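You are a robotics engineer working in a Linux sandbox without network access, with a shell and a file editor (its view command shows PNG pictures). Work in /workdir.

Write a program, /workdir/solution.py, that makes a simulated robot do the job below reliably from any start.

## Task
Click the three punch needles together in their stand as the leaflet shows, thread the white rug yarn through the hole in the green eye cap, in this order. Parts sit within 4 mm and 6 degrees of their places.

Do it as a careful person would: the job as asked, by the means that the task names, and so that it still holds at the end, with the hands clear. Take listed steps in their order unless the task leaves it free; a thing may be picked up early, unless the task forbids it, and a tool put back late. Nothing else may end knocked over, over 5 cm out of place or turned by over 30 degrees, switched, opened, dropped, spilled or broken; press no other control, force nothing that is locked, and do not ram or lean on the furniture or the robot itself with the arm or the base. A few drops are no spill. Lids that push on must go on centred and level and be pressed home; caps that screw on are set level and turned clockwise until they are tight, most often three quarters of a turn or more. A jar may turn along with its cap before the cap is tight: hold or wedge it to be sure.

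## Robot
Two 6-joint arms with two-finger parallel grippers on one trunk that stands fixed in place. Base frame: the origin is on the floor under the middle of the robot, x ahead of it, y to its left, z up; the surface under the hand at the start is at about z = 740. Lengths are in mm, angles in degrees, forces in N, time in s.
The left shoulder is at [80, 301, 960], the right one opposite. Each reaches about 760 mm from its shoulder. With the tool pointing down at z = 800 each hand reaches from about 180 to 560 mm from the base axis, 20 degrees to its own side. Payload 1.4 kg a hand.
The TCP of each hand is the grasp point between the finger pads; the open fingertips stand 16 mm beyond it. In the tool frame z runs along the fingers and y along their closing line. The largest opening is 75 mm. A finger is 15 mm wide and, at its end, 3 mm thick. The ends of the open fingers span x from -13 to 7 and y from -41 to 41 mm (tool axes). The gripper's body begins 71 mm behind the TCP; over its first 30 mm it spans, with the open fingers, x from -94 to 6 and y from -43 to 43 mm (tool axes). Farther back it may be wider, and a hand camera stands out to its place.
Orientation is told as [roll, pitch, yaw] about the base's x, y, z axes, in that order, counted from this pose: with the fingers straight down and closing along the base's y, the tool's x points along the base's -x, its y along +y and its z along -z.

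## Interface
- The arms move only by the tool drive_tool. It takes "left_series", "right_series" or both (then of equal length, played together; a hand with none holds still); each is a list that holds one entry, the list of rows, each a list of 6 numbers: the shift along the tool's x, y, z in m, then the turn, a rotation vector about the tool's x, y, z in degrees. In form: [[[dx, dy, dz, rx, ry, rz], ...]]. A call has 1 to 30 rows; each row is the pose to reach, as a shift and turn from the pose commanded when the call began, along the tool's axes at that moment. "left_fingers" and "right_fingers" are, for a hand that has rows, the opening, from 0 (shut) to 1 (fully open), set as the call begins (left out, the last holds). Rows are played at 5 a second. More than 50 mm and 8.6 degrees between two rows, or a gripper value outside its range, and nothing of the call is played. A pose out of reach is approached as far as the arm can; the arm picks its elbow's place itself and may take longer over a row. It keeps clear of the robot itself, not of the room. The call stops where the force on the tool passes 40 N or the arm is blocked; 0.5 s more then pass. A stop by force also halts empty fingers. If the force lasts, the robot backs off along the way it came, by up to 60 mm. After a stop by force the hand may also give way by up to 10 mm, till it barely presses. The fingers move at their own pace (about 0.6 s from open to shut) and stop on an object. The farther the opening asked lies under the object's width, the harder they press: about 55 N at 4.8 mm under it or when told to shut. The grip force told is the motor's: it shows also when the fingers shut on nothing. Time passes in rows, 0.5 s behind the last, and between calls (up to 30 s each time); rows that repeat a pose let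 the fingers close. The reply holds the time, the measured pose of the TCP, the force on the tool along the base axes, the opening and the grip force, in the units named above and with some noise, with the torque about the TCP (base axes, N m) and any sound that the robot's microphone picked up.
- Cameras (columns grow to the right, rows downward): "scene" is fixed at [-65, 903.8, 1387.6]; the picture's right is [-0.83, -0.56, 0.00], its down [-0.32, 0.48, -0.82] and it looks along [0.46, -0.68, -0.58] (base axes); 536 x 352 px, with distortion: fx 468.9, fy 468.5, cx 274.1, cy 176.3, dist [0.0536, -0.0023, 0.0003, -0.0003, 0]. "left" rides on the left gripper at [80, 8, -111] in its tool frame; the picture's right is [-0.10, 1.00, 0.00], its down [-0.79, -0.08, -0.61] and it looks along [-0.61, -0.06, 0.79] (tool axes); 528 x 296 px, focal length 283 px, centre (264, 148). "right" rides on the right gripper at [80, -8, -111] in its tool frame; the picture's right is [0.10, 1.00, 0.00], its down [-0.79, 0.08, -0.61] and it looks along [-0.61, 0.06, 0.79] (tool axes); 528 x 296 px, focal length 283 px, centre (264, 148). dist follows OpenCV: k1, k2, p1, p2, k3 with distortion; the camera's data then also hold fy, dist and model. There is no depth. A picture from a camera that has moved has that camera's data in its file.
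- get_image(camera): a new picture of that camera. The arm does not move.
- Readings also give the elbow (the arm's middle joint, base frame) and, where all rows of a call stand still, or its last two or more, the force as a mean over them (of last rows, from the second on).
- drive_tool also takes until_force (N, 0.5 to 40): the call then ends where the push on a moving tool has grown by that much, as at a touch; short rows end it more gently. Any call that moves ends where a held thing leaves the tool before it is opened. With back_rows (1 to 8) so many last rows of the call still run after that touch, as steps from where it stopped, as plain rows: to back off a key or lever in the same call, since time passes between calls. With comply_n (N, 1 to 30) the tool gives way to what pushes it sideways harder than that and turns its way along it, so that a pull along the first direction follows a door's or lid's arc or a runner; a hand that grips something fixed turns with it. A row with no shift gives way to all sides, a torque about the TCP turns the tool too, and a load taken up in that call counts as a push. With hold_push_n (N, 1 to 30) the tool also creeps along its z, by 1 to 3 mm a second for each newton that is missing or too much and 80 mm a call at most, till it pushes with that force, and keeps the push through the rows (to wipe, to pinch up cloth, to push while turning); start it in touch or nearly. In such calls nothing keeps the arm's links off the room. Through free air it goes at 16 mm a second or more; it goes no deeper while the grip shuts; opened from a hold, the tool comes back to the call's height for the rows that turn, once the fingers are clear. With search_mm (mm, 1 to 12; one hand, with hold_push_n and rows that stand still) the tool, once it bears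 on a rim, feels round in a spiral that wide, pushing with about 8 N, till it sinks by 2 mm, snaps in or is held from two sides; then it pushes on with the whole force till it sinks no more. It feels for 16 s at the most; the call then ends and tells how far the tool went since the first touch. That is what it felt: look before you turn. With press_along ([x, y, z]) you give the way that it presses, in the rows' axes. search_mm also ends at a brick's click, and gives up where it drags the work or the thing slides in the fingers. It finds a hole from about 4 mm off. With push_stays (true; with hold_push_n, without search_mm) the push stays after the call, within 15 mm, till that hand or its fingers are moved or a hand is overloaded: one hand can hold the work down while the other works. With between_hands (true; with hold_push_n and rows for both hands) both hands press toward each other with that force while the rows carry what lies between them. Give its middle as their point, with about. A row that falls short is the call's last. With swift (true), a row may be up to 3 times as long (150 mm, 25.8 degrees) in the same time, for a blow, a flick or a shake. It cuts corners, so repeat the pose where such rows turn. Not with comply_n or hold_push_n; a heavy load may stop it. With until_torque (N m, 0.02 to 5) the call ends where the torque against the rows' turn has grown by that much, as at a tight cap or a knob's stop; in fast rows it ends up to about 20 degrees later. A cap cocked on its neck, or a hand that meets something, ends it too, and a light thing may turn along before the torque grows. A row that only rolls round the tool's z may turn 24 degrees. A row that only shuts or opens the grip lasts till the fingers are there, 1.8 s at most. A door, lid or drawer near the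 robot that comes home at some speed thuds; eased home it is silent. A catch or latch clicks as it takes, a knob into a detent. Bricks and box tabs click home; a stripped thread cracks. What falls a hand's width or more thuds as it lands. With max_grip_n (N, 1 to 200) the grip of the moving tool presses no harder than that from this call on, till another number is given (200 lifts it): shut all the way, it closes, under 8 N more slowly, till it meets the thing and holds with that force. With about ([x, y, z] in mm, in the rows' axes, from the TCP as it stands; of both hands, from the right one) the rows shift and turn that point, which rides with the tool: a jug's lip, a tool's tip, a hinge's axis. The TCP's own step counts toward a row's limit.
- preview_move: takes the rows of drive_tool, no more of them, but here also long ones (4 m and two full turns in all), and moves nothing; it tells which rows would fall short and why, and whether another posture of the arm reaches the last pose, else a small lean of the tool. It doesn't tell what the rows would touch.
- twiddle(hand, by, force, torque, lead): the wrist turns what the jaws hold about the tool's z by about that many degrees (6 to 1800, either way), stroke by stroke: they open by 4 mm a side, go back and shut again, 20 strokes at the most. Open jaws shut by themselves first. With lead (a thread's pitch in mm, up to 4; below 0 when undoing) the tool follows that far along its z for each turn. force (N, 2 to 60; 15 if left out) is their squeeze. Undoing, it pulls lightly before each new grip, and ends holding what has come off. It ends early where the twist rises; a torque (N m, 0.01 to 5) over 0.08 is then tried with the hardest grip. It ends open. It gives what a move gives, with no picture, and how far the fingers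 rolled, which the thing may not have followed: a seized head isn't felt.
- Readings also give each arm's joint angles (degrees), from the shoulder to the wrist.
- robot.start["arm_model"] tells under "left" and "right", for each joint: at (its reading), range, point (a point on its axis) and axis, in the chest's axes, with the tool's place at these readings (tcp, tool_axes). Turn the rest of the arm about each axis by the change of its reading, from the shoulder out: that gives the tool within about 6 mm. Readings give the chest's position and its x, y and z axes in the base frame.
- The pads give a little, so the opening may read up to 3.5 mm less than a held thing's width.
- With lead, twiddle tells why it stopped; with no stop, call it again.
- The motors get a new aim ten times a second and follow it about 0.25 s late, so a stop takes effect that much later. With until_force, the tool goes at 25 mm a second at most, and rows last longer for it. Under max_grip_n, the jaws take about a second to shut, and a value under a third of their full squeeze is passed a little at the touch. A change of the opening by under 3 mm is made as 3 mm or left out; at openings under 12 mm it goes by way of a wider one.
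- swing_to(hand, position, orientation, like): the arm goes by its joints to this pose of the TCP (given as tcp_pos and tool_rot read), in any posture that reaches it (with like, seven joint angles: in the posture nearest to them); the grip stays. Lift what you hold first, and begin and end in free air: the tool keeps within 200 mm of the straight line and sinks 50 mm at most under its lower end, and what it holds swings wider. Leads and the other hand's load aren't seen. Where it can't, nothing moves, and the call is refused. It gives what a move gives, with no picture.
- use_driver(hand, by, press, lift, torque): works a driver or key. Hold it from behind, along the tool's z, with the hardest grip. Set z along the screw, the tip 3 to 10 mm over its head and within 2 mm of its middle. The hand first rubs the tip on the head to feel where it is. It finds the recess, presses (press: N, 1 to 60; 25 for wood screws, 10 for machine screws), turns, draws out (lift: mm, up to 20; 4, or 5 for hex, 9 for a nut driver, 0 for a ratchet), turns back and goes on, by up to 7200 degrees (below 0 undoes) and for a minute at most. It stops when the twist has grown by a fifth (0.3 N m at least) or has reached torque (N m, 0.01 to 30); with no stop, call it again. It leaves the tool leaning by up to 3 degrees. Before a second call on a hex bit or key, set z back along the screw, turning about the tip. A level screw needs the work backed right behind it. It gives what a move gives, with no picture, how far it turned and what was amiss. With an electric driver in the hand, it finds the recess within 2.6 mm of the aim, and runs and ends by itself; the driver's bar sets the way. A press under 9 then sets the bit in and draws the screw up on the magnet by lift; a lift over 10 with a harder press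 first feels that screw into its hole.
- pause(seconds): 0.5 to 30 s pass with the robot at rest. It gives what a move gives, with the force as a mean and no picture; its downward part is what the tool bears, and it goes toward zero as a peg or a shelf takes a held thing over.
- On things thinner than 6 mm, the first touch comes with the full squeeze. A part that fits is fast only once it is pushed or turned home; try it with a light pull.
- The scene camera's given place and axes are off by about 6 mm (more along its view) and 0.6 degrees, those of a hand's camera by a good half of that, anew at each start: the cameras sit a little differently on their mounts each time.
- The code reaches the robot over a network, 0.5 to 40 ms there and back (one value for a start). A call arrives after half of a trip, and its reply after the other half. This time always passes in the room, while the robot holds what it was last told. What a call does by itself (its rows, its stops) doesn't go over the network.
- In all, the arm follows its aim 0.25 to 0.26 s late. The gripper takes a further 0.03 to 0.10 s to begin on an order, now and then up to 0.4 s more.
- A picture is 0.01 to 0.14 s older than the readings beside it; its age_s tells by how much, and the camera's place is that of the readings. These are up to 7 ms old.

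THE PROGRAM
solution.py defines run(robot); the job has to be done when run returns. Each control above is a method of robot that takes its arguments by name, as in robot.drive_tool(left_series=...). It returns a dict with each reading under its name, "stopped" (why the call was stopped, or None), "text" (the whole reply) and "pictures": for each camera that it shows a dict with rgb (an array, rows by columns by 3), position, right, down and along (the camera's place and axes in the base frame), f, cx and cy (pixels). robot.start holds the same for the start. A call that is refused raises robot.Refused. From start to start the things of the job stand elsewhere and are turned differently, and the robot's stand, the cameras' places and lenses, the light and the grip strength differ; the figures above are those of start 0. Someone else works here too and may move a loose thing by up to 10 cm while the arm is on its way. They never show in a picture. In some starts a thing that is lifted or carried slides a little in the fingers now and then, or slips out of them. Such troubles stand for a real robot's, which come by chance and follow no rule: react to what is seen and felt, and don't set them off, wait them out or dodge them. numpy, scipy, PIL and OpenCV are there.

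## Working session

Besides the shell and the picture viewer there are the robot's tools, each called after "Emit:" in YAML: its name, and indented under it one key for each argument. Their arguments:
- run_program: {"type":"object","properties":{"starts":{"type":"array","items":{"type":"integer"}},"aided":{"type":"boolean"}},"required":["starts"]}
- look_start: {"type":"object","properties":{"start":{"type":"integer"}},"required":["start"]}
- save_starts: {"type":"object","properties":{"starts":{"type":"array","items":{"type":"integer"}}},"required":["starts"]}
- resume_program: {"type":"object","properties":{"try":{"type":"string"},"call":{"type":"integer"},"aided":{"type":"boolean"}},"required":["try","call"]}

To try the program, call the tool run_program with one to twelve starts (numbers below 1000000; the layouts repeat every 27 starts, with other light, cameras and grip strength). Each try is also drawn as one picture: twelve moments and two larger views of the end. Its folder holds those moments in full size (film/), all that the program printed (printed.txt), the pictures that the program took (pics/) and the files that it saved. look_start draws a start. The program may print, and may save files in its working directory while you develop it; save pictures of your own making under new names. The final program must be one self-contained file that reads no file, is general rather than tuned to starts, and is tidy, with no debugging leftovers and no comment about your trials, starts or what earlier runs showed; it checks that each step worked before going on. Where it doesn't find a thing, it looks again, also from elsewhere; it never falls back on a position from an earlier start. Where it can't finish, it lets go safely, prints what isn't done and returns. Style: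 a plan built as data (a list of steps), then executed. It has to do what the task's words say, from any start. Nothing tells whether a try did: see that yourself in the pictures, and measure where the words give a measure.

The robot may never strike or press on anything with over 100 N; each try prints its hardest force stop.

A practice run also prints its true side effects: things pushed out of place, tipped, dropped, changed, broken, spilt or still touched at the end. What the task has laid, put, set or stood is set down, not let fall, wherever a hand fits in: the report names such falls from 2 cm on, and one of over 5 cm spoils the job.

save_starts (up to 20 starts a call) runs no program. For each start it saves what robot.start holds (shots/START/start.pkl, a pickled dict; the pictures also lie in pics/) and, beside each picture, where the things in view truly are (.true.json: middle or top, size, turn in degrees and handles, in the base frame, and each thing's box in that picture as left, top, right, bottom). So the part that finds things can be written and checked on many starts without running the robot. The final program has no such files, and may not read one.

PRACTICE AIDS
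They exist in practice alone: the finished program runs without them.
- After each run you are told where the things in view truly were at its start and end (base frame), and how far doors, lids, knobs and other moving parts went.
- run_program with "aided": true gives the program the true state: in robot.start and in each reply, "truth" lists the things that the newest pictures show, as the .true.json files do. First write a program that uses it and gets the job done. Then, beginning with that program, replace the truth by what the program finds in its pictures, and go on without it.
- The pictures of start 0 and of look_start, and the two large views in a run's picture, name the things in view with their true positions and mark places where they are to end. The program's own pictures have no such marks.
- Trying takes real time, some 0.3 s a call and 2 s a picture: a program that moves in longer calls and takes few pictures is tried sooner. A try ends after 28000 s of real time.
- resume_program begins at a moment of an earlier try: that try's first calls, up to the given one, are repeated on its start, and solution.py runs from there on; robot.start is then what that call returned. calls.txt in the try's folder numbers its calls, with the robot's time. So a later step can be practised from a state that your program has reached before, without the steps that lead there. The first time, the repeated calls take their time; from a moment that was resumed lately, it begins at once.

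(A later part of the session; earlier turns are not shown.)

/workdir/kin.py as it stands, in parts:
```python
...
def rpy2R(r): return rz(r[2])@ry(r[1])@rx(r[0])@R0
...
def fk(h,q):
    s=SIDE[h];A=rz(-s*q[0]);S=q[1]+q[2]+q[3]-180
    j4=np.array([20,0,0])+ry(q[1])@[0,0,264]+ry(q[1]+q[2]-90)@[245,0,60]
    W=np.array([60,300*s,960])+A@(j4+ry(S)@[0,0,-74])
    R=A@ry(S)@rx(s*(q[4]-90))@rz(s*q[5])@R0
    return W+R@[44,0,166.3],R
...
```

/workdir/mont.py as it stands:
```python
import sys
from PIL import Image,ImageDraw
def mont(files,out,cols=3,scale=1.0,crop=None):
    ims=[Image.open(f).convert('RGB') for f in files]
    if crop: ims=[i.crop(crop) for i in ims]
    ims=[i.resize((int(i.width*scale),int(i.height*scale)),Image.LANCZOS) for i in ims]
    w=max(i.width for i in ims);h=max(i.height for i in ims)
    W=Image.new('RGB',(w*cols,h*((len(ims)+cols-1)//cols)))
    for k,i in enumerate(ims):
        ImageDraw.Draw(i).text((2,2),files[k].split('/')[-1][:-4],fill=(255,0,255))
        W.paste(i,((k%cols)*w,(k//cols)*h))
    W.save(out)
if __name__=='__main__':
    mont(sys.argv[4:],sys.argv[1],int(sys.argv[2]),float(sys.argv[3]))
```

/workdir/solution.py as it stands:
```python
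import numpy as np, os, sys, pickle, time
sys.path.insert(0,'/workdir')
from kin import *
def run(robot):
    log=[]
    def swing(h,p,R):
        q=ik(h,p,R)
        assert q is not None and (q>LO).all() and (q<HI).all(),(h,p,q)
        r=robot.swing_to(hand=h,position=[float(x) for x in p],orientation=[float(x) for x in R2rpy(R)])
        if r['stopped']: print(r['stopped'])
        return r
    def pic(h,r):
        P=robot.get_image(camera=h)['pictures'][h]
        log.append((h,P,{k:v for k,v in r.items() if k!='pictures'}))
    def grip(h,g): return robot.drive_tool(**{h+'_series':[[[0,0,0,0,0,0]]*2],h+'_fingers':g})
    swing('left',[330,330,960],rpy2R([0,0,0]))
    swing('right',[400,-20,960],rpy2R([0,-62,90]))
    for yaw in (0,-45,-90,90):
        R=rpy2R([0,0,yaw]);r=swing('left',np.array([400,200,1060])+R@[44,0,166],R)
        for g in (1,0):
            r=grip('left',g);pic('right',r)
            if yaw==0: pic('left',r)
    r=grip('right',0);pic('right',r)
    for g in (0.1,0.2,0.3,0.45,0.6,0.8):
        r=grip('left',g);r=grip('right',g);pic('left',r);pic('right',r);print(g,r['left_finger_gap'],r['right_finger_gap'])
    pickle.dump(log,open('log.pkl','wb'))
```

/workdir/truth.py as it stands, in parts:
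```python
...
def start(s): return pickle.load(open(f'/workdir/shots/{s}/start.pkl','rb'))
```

View /workdir/v/m.png

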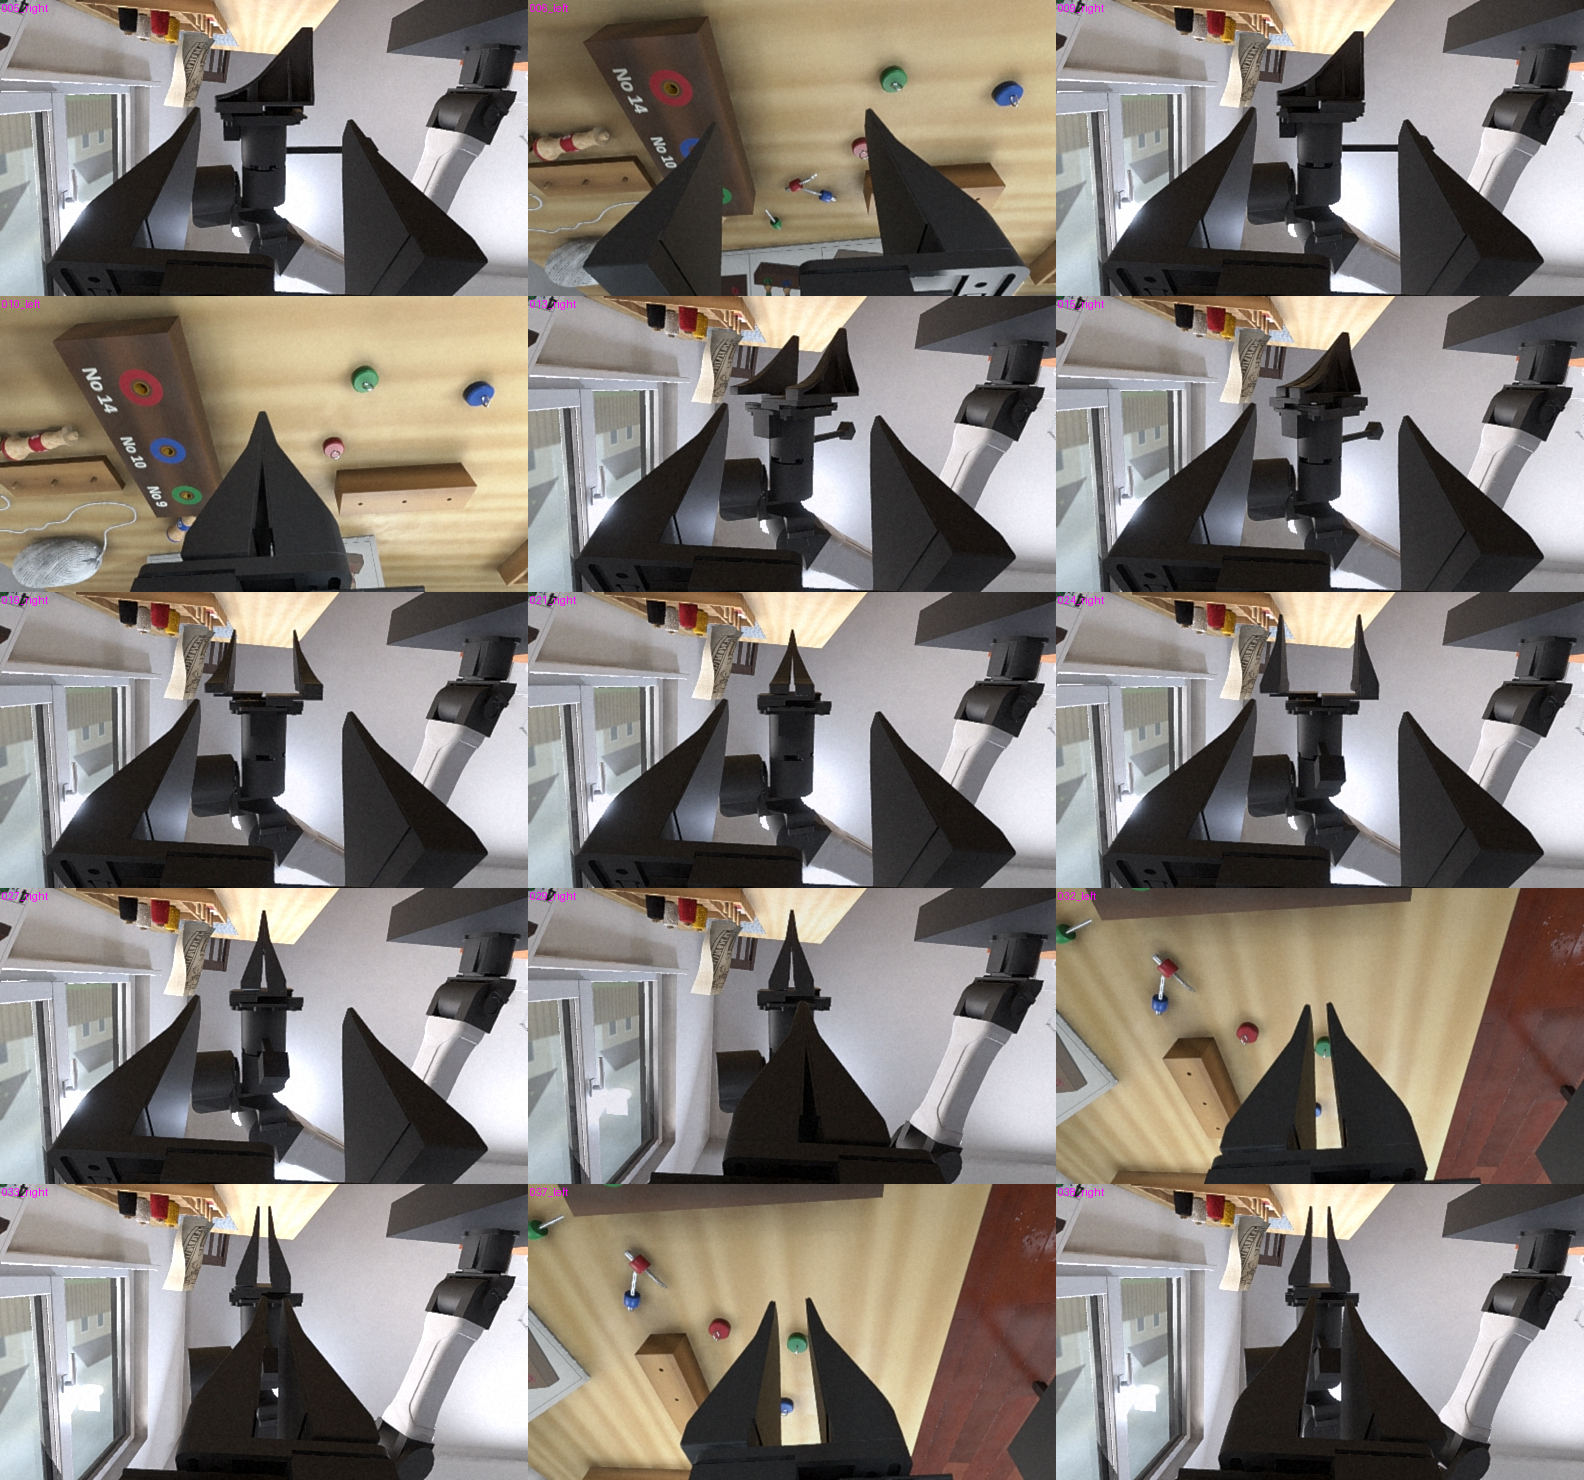

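```bash
cd /workdir; cat > t1.py <<'E'
import pickle,cv2,numpy as np
from kin import *
log=pickle.load(open('runs/006_start2/log.pkl','rb'))
def proj(P,X):
    d=X-P['position'];z=d@P['along'];return np.stack([P['cx']+P['f']*(d@P['right'])/z,P['cy']+P['f']*(d@P['down'])/z],-1)
out=[]
for k,ax,off in ((2,0,0),(8,1,0),(9,1,0)):
    h,P,r=log[k];R=rpy2R(r['left_tool_rot']);p=np.array(r['left_tcp_pos'])
    S=2.2
    u0=-120 if ax==0 else -100;n=240 if ax==0 else 200
    U,V=np.meshgrid(u0+np.arange(int(n*S))/S,-230+np.arange(int(270*S))/S)
    X=p+U[...,None]*R[:,ax]+V[...,None]*R[:,2]
    m=proj(P,X).astype(np.float32)
    im=cv2.remap(P['rgb'],m[...,0],m[...,1],cv2.INTER_CUBIC)
    im=(255*(im/255.)**0.5).astype(np.uint8)[...,::-1].copy()
    for u in range(u0,u0+n,20):
        for v in range(-220,40,20): cv2.circle(im,(int((u-u0)*S),int((v+230)*S)),2 if (u and v) else 3,(0,0,255) if (u and v) else (0,255,0),-1)
    out.append(im)
cv2.imwrite('v/p.png',np.hstack(out))
E
python3 t1.py
```

```text
(no output)
```

View /workdir/v/p.png

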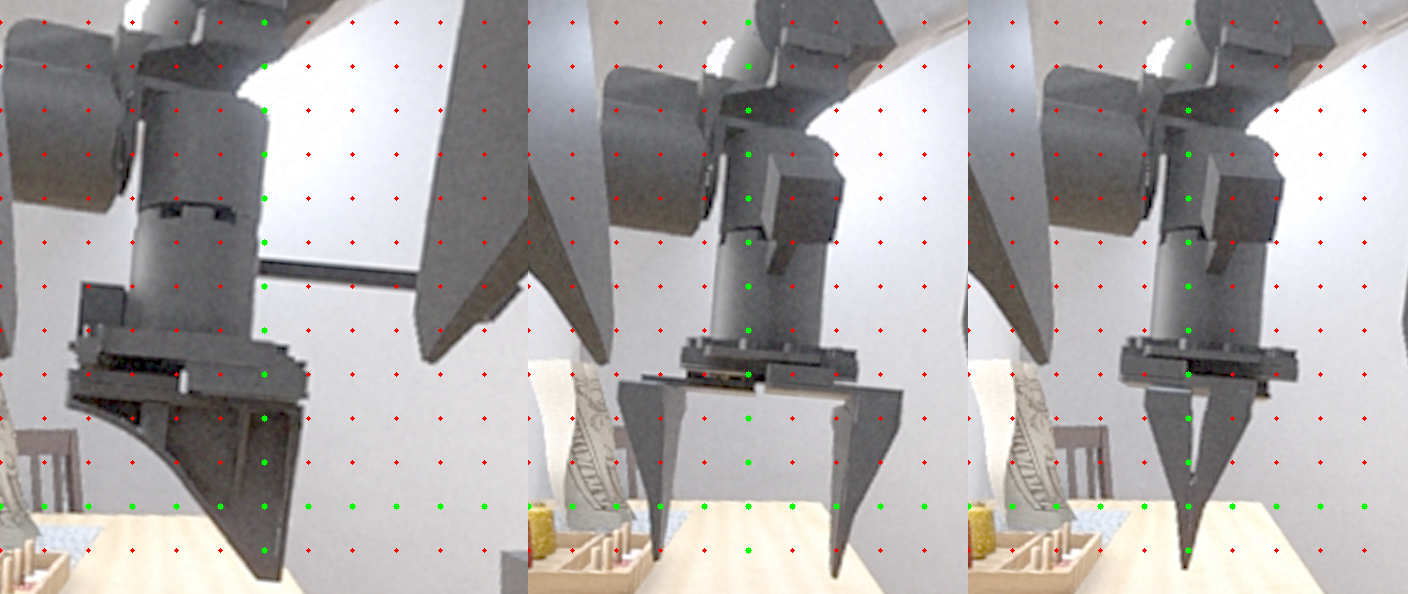

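```bash
cd /workdir
python3 mont.py v/m.png 4 0.76 $(for s in 1 3 4 6 7 12 13 14 16 18 21 22 23 24 25 26 20 17 9 10; do echo shots/$s/pics/000_$([ $((s%3)) = 0 ] && echo left || echo right).png; done)
```

```text
(no output)
```

View /workdir/v/m.png

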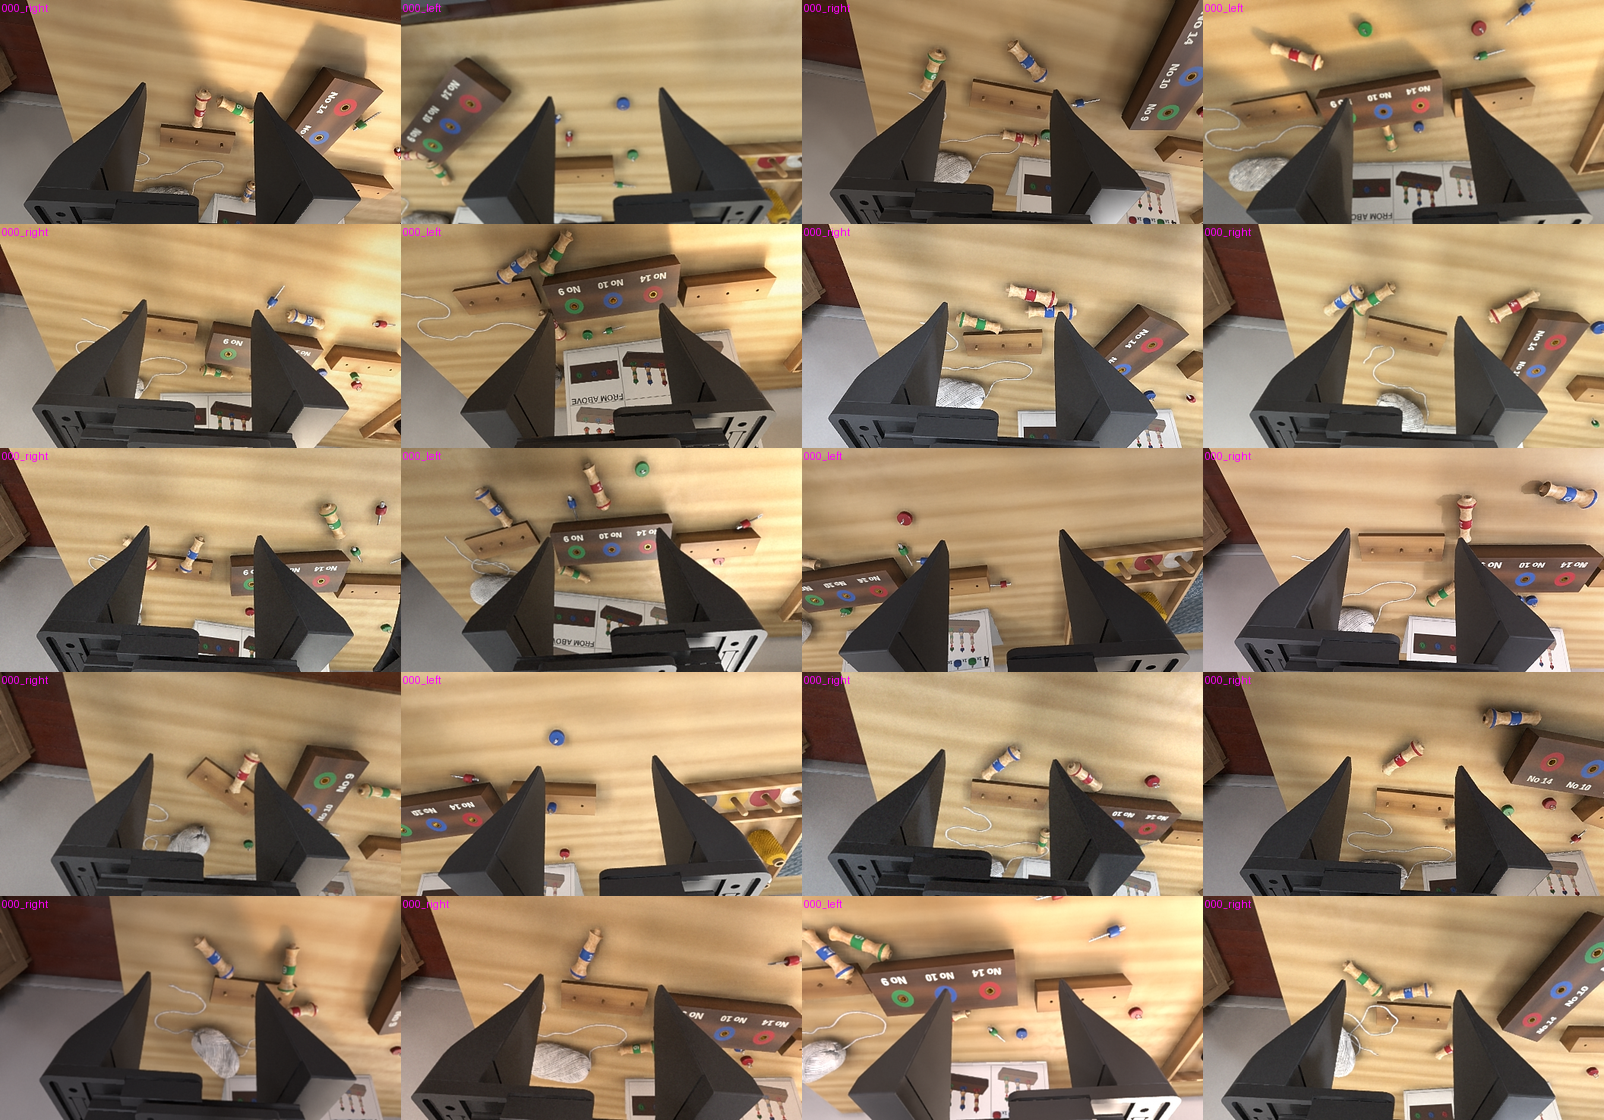

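```bash
mkdir -p /workdir/src; cd /workdir; cat > src/p1_geom.py <<'E'
# ---------------------------------------------------------------- geometry

TABLE = 740.0
UP = np.array([0.0, 0.0, 1.0])
HANDS = ("left", "right")
SIDE = {"left": 1, "right": -1}
OTHER = {"left": "right", "right": "left"}
TOOL_DOWN = np.diag([-1.0, 1.0, -1.0])
JOINT_LOW = np.array([-148.0, -88, 2, -88, 2, -118])
JOINT_HIGH = np.array([173.0, 118, 175, 88, 178, 118])
UPPER_ARM, FOREARM, WRIST_DROP = 264.0, np.array([245.0, 0, 60]), 74.0
WRIST_TO_TCP = np.array([44.0, 0, 166.3])


def unit(v):
    v = np.asarray(v, float)
    return v / np.maximum(np.linalg.norm(v, axis=-1, keepdims=True), 1e-12)


def norm(v):
    return np.linalg.norm(v, axis=-1)


def wrap(angle, period=360.0):
    return (angle + period / 2) % period - period / 2


def about(axis, degrees):
    """Rotation matrices about the base's x (0), y (1) or z (2)."""
    a = np.radians(np.asarray(degrees, float))
    i, j = (axis + 1) % 3, (axis + 2) % 3
    R = np.zeros(a.shape + (3, 3))
    R[..., axis, axis] = 1
    R[..., i, i] = R[..., j, j] = np.cos(a)
    R[..., j, i] = np.sin(a)
    R[..., i, j] = -np.sin(a)
    return R


def turn(rotvec):
    """Rotation matrices of rotation vectors in degrees."""
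    return Rotation.from_rotvec(np.radians(rotvec)).as_matrix()


def turn_of(R):
    return np.degrees(Rotation.from_matrix(R).as_rotvec())


def turn_onto(a, b):
    """The shortest rotation that takes direction a to direction b."""
    a, b = unit(a), unit(b)
    axis = np.cross(a, b)
    return turn(unit(axis) * math.degrees(math.atan2(norm(axis), a @ b)))


def angle_between(a, b):
    return np.degrees(np.arccos(np.clip(np.sum(unit(a) * unit(b), -1), -1, 1)))


def heading(degrees):
    a = np.radians(degrees)
    return np.stack([np.cos(a), np.sin(a), np.zeros_like(a)], -1)


def bearing(v):
    return np.degrees(np.arctan2(v[..., 1], v[..., 0]))


def frame_along(axis):
    """A rotation whose z is the given axis."""
    z = unit(axis)
    x = unit(np.cross([0, 1.0, 0] if abs(z[2]) > 0.9 else UP, z))
    return np.column_stack([x, np.cross(z, x), z])


def pose(R, p):
    R, p = np.asarray(R, float), np.asarray(p, float)
    T = np.zeros(np.broadcast_shapes(R.shape[:-2], p.shape[:-1]) + (4, 4))
    T[..., :3, :3], T[..., :3, 3], T[..., 3, 3] = R, p, 1
    return T


def rot(T):
    return T[..., :3, :3]


def pos(T):
    return T[..., :3, 3]


def spin(R, v):
    return (R @ np.asarray(v, float)[..., None])[..., 0]


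def inverse(T):
    Rt = np.swapaxes(rot(T), -1, -2)
    return pose(Rt, -spin(Rt, pos(T)))


def carry(T, points):
    """Points (n, 3) or a point (3,) taken through one pose or a stack of them."""
    points = np.asarray(points, float)
    if points.ndim == 1:
        return spin(rot(T), points) + pos(T)
    return points @ np.swapaxes(rot(T), -1, -2) + pos(T)[..., None, :]


def shifted(T, v):
    return pose(rot(T), pos(T) + v)


def nudge(v):
    """The pose of a six-vector: shift in mm, rotation vector in degrees."""
    v = np.asarray(v, float)
    return pose(turn(v[..., 3:]), v[..., :3])


def blend(A, B, fractions):
    """Poses on the straight way from A to B."""
    f = np.asarray(fractions, float)[:, None]
    return pose(rot(A) @ turn(f * turn_of(rot(A).T @ rot(B))), pos(A) + f * (pos(B) - pos(A)))


def told_rotation(roll_pitch_yaw):
    return Rotation.from_euler("xyz", roll_pitch_yaw, degrees=True).as_matrix() @ TOOL_DOWN


def arm_base(hand):
    return np.array([60.0, 300.0 * SIDE[hand], 960.0])


def arm_chain(hand, q):
    """Shoulder, elbow, wrist pitch joint, wrist centre, wrist frame and tool pose."""
    q, s = np.asarray(q, float), SIDE[hand]
    plane = about(2, -s * q[..., 0])
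    shoulder = arm_base(hand) + spin(plane, [20.0, 0, 0])
    elbow = shoulder + spin(plane @ about(1, q[..., 1]), UPPER_ARM * UP)
    pitch = elbow + spin(plane @ about(1, q[..., 1] + q[..., 2] - 90), FOREARM)
    link = plane @ about(1, q[..., 1] + q[..., 2] + q[..., 3] - 180)
    wrist = pitch - spin(link, WRIST_DROP * UP)
    R = link @ about(0, s * (q[..., 4] - 90)) @ about(2, s * q[..., 5]) @ TOOL_DOWN
    return shoulder, elbow, pitch, wrist, link, pose(R, wrist + spin(R, WRIST_TO_TCP))


def forward(hand, q):
    return arm_chain(hand, q)[-1]


def solve_joints(hand, T):
    """Joint angles for tool poses, elbow up; NaN where the pose is out of reach."""
    s = SIDE[hand]
    w = pos(T) - spin(rot(T), WRIST_TO_TCP) - arm_base(hand)
    azimuth = bearing(w)
    M = about(2, -azimuth) @ rot(T) @ TOOL_DOWN
    pitch = np.arctan2(M[..., 0, 2], M[..., 2, 2])
    pitch = np.where(pitch > 2.2, pitch - 2 * np.pi, pitch)
    side = np.degrees(-np.arcsin(np.clip(M[..., 1, 2], -1, 1)))
    roll = np.degrees(np.arctan2(M[..., 1, 0], M[..., 1, 1]))
    out = np.hypot(w[..., 0], w[..., 1]) - 20 + WRIST_DROP * np.sin(pitch)
    high = w[..., 2] + WRIST_DROP * np.cos(pitch)
    fore = norm(FOREARM)
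    c = (out**2 + high**2 - UPPER_ARM**2 - fore**2) / (2 * UPPER_ARM * fore)
    bend = np.arccos(np.where(np.abs(c) <= 1, c, np.nan))
    q2 = np.degrees(np.arctan2(out, high) - np.arctan2(fore * np.sin(bend), UPPER_ARM + fore * np.cos(bend)))
    q3 = np.degrees(bend + math.atan2(FOREARM[2], FOREARM[0]))
    return np.stack([-s * azimuth, q2, q3, np.degrees(pitch) + 180 - q2 - q3, 90 + s * side, s * roll], -1)


def joint_room(q):
    """Degrees left to the nearest joint limit or to a stretched or folded wrist or elbow."""
    low = np.maximum(JOINT_LOW, [-110, -60, 26, -88, 8, -118])
    high = np.minimum(JOINT_HIGH, [110, 118, 170, 88, 172, 118])
    return np.nan_to_num(np.minimum(q - low, high - q).min(-1), nan=-99.0)
E
cat > src/p0_head.py <<'E'
"""Click three punch needles together in their stand and thread the green one."""

import itertools
import math
from dataclasses import dataclass, field

import cv2
import numpy as np
from scipy import ndimage
from scipy.optimize import least_squares
from scipy.spatial.transform import Rotation
E
cat > src/p2_room.py <<'E'
# ---------------------------------------------------------------- clearance

@dataclass
class Box:
    place: np.ndarray
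    size: np.ndarray

    def distance(self, points):
        d = np.abs((points - pos(self.place)) @ rot(self.place)) - np.asarray(self.size) / 2
        return norm(np.maximum(d, 0)) + np.minimum(d.max(-1), 0)

    def bounds(self):
        return pos(self.place), norm(np.asarray(self.size)) / 2


@dataclass
class Rod:
    start: np.ndarray
    end: np.ndarray
    radius: float

    def distance(self, points):
        along = self.end - self.start
        t = np.clip((points - self.start) @ along / max(along @ along, 1e-9), 0, 1)
        return norm(points - self.start - t[..., None] * along) - self.radius

    def bounds(self):
        return (self.start + self.end) / 2, norm(self.end - self.start) / 2 + self.radius


FINGER_SECTIONS = ((16, -7, 5, 3), (9, -12, 6, 4), (1, -17, 6, 6), (-9, -24, 6, 8), (-22, -33, 6, 11),
                   (-40, -46, 6, 16), (-52, -64, 6, 20), (-62, -94, 6, 23))


def gripper_balls(hand, gap):
    """Balls (x, y, z, radius) that outline the gripper in its tool frame."""
    balls = []
    for z, back, front, thick in FINGER_SECTIONS:
        for x in np.linspace(back, front, 2 + int((front - back) / 18)):
            balls += [(x, s * (gap / 2 + y), z, 0) for s in (-1, 1) for y in (0, thick)]
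    for x, y in itertools.product((-82, -57, -31, -6), (-31, -10, 10, 31)):
        balls += [(x, y, -74, 13), (x, y, -88, 13)]
    balls += [(-44, 0, z, 31) for z in (-115, -145, -175)]
    balls += [(x, 8 * SIDE[hand], -115, 7) for x in (0, 20, 40, 60)]
    balls += [(88, 8 * SIDE[hand], -121, 22)]
    return np.array(balls, float)


def arm_balls(hand, q, gap, load=None):
    """Centres and radii of balls that outline the arm, gripper and load at joint angles q."""
    shoulder, elbow, pitch, wrist, link, tool = arm_chain(hand, q)
    local = gripper_balls(hand, gap)
    if load is not None:
        local = np.vstack([local, load])
    links = [wrist + spin(link, [x, 0, 0]) for x in (45.0, 75.0)] + [(wrist + pitch) / 2, pitch]
    links += [pitch + f * (elbow - pitch) for f in (0.2, 0.4, 0.6, 0.8, 1)]
    links += [shoulder + f * (elbow - shoulder) for f in (0.25, 0.5, 0.75)]
    radii = np.concatenate([local[:, 3], [40, 40, 36, 45, 40, 40, 42, 50, 60, 45, 45, 45]])
    return np.concatenate([carry(tool, local[:, :3]), np.stack(links, -2)], -2), radii


def arm_rods(hand, q):
    """The arm as an obstacle to the other one."""
    shoulder, elbow, pitch, wrist, link, tool = arm_chain(hand, q)
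    return [Rod(shoulder, elbow, 50), Rod(elbow, pitch, 52), Rod(pitch, wrist, 42),
            Rod(wrist, wrist + spin(link, [70.0, 0, 0]), 42), Rod(wrist, carry(tool, [-44, 0, -100]), 32),
            Rod(carry(tool, [-20, 0, -115]), carry(tool, [60, 8 * SIDE[hand], -115]), 8),
            Rod(*[carry(tool, [88, 8 * SIDE[hand], -121])] * 2, 22)]


def finger_boxes(tool, gap):
    """The fingers and their rail as obstacles to the other hand."""
    boxes = [Box(tool @ pose(np.eye(3), [-44, 0, -80]), np.array([100, max(86, gap + 46), 38]))]
    for (z0, *_), (z1, back, front, thick) in zip(FINGER_SECTIONS, FINGER_SECTIONS[1:]):
        boxes.append(Box(tool @ pose(np.eye(3), [(back + front) / 2, 0, (z0 + z1) / 2]),
                         np.array([front - back, gap + 2 * thick, z0 - z1])))
    return boxes


TRUNK = [Box(pose(np.eye(3), [-10, 0, 885]), np.array([290.0, 880, 70])),
         Rod(np.array([-30.0, 0, 900]), np.array([-30.0, 0, 1800]), 45)]


def clearance(points, radii, obstacles, reach=60.0):
    """Least distance of each set of balls to the obstacles, up to reach."""
    least = np.full(points.shape[:-2], float(reach))
    flat = points.reshape(-1, 3)
    low, high = flat.min(0), flat.max(0)
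    for thing in obstacles:
        centre, size = thing.bounds()
        if norm(np.maximum(np.maximum(low - centre, centre - high), 0)) < size + reach + radii.max():
            least = np.minimum(least, (thing.distance(points) - radii).min(-1))
    return least
E
cat > build.py <<'E'
import glob,sys,re
def source(upto=None):
    return '\n\n'.join(open(f).read().rstrip('\n')+'\n' for f in sorted(glob.glob('/workdir/src/p*.py')))
if __name__=='__main__':
    src=source()
    open('/workdir/N.py','w').write(src)
    if len(sys.argv)>1 and sys.argv[1]=='final': open('/workdir/solution.py','w').write(src)
    elif len(sys.argv)>1: open('/workdir/solution.py','w').write(src+'\n\n'+open(sys.argv[1]).read())
E
mkdir -p dev; cat > dev/calib.py <<'E'
import pickle
def truth_obstacles(things):
    out=[]
    for t in things:
        if 'size' not in t: continue
        c=np.array(t['centre']);s=np.array(t['size'])
        if t['name']=='needle leaflet':
            out.append(Box(pose(about(2,t['yaw'])@about(0,-36),c),np.array([420,10,330.])))
        elif t['tilt']<5: out.append(Box(pose(about(2,t['yaw']),c),s))
        else: out.append(Rod(c,c,s.max()/2))
    return out
def run(robot):
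    rng=np.random.default_rng(1);log=[]
    things={t['name']:t for t in robot.start['truth']} if isinstance(robot.start['truth'],list) else None
    print(str(robot.start['truth'])[:300])
    stand=np.array(things['needle stand']['centre'])
    obs=truth_obstacles(things.values())+[Box(pose(about(1,36),[stand[0]+250,stand[1],873]),np.array([10,700,330.]))]
    last=robot.start;cmd={};Q={}
    def read(r,h): return pose(told_rotation(r[h+'_tool_rot']),r[h+'_tcp_pos'])
    def swing(h,q):
        T=forward(h,q);cmd[h]=T;Q[h]=np.array(q,float)
        return robot.swing_to(hand=h,position=pos(T).tolist(),orientation=Rotation.from_matrix(rot(T)@TOOL_DOWN).as_euler('xyz',degrees=True).tolist())
    def go(h,q,**kw):
        n=int(max(np.abs(q-Q[h]).sum()/8,1))+2
        qs=Q[h]+np.linspace(0,1,n+1)[1:,None]*(q-Q[h]);Ts=forward(h,qs)
        for i in range(0,n,30):
            D=inverse(cmd[h])@Ts[i:i+30]
            rows=np.hstack([pos(D)/1000,turn_of(rot(D))]).tolist()
            r=robot.drive_tool(**{h+'_series':[rows]},**kw);cmd[h]=Ts[i:i+30][-1]
            if r['stopped']: print(r['stopped'])
        Q[h]=q;return r
    PARK=np.array([-55,-10,110,70,90,0.])
    for h in HANDS: r=swing(h,PARK)
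    print(robot.preview_move(left_series=[[[0,0,0,0,0,0]]]))
    print(robot.preview_move(left_series=[[[0,0,0.01,0,0,0],[-1,0,0.01,0,0,0]]]))
    log.append(('scene',robot.get_image(camera='scene')['pictures']['scene'],None,None))
    for h in HANDS:
        for g in (0,0.5,1):
            r=go(h,Q[h],**{h+'_fingers':g});r=go(h,Q[h]);log.append((h,robot.get_image(camera=h)['pictures'][h],{k:v for k,v in r.items() if k not in('pictures','truth')},Q[h]))
        n=0;tries=0
        while n<45 and tries<200000:
            tries+=1
            R=turn(heading(rng.uniform(0,360))*rng.uniform(0,55))@about(2,rng.uniform(-180,180))@TOOL_DOWN
            target=stand+[rng.normal()*30,rng.normal()*50,0]
            cam=target-rng.uniform(220,420)*R@[-np.sin(.45),0,np.cos(.45)]
            q=solve_joints(h,pose(R,cam-R@[80,0,-111]))
            if joint_room(q)<4: continue
            if pos(forward(h,q))[2]<820: continue
            if R[:,2]@[0,0,-1]*np.cos(.45)+R[2,0]*np.sin(.45)<.55: continue
            P,rad=arm_balls(h,Q[h]+np.linspace(0,1,25)[:,None]*(q-Q[h]),75)
            if clearance(P,rad,obs).min()<40 or (P[...,2]-rad).min()<800 or clearance(P[:,:-3],rad[:-3],TRUNK).min()<20: continue
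            r=go(h,q);n+=1
            log.append((h,robot.get_image(camera=h)['pictures'][h],{k:v for k,v in r.items() if k not in('pictures','truth')},q))
        print(h,n,tries)
        r=swing(h,PARK)
    pickle.dump(log,open('log.pkl','wb'))
E
python3 build.py dev/calib.py; python3 -c "
from N import *
import kin
q=np.random.uniform([-90,-20,30,-80,10,-110],[90,90,150,80,170,110],(1000,6))
for h in HANDS:
  T=forward(h,q);e=np.abs(solve_joints(h,T)-q).max(-1);print((e<1e-6).mean(), np.abs(pos(T[0])-kin.fk(h,q[0])[0]).max())
"
```

```text
0.994 0.0
0.994 0.0
```

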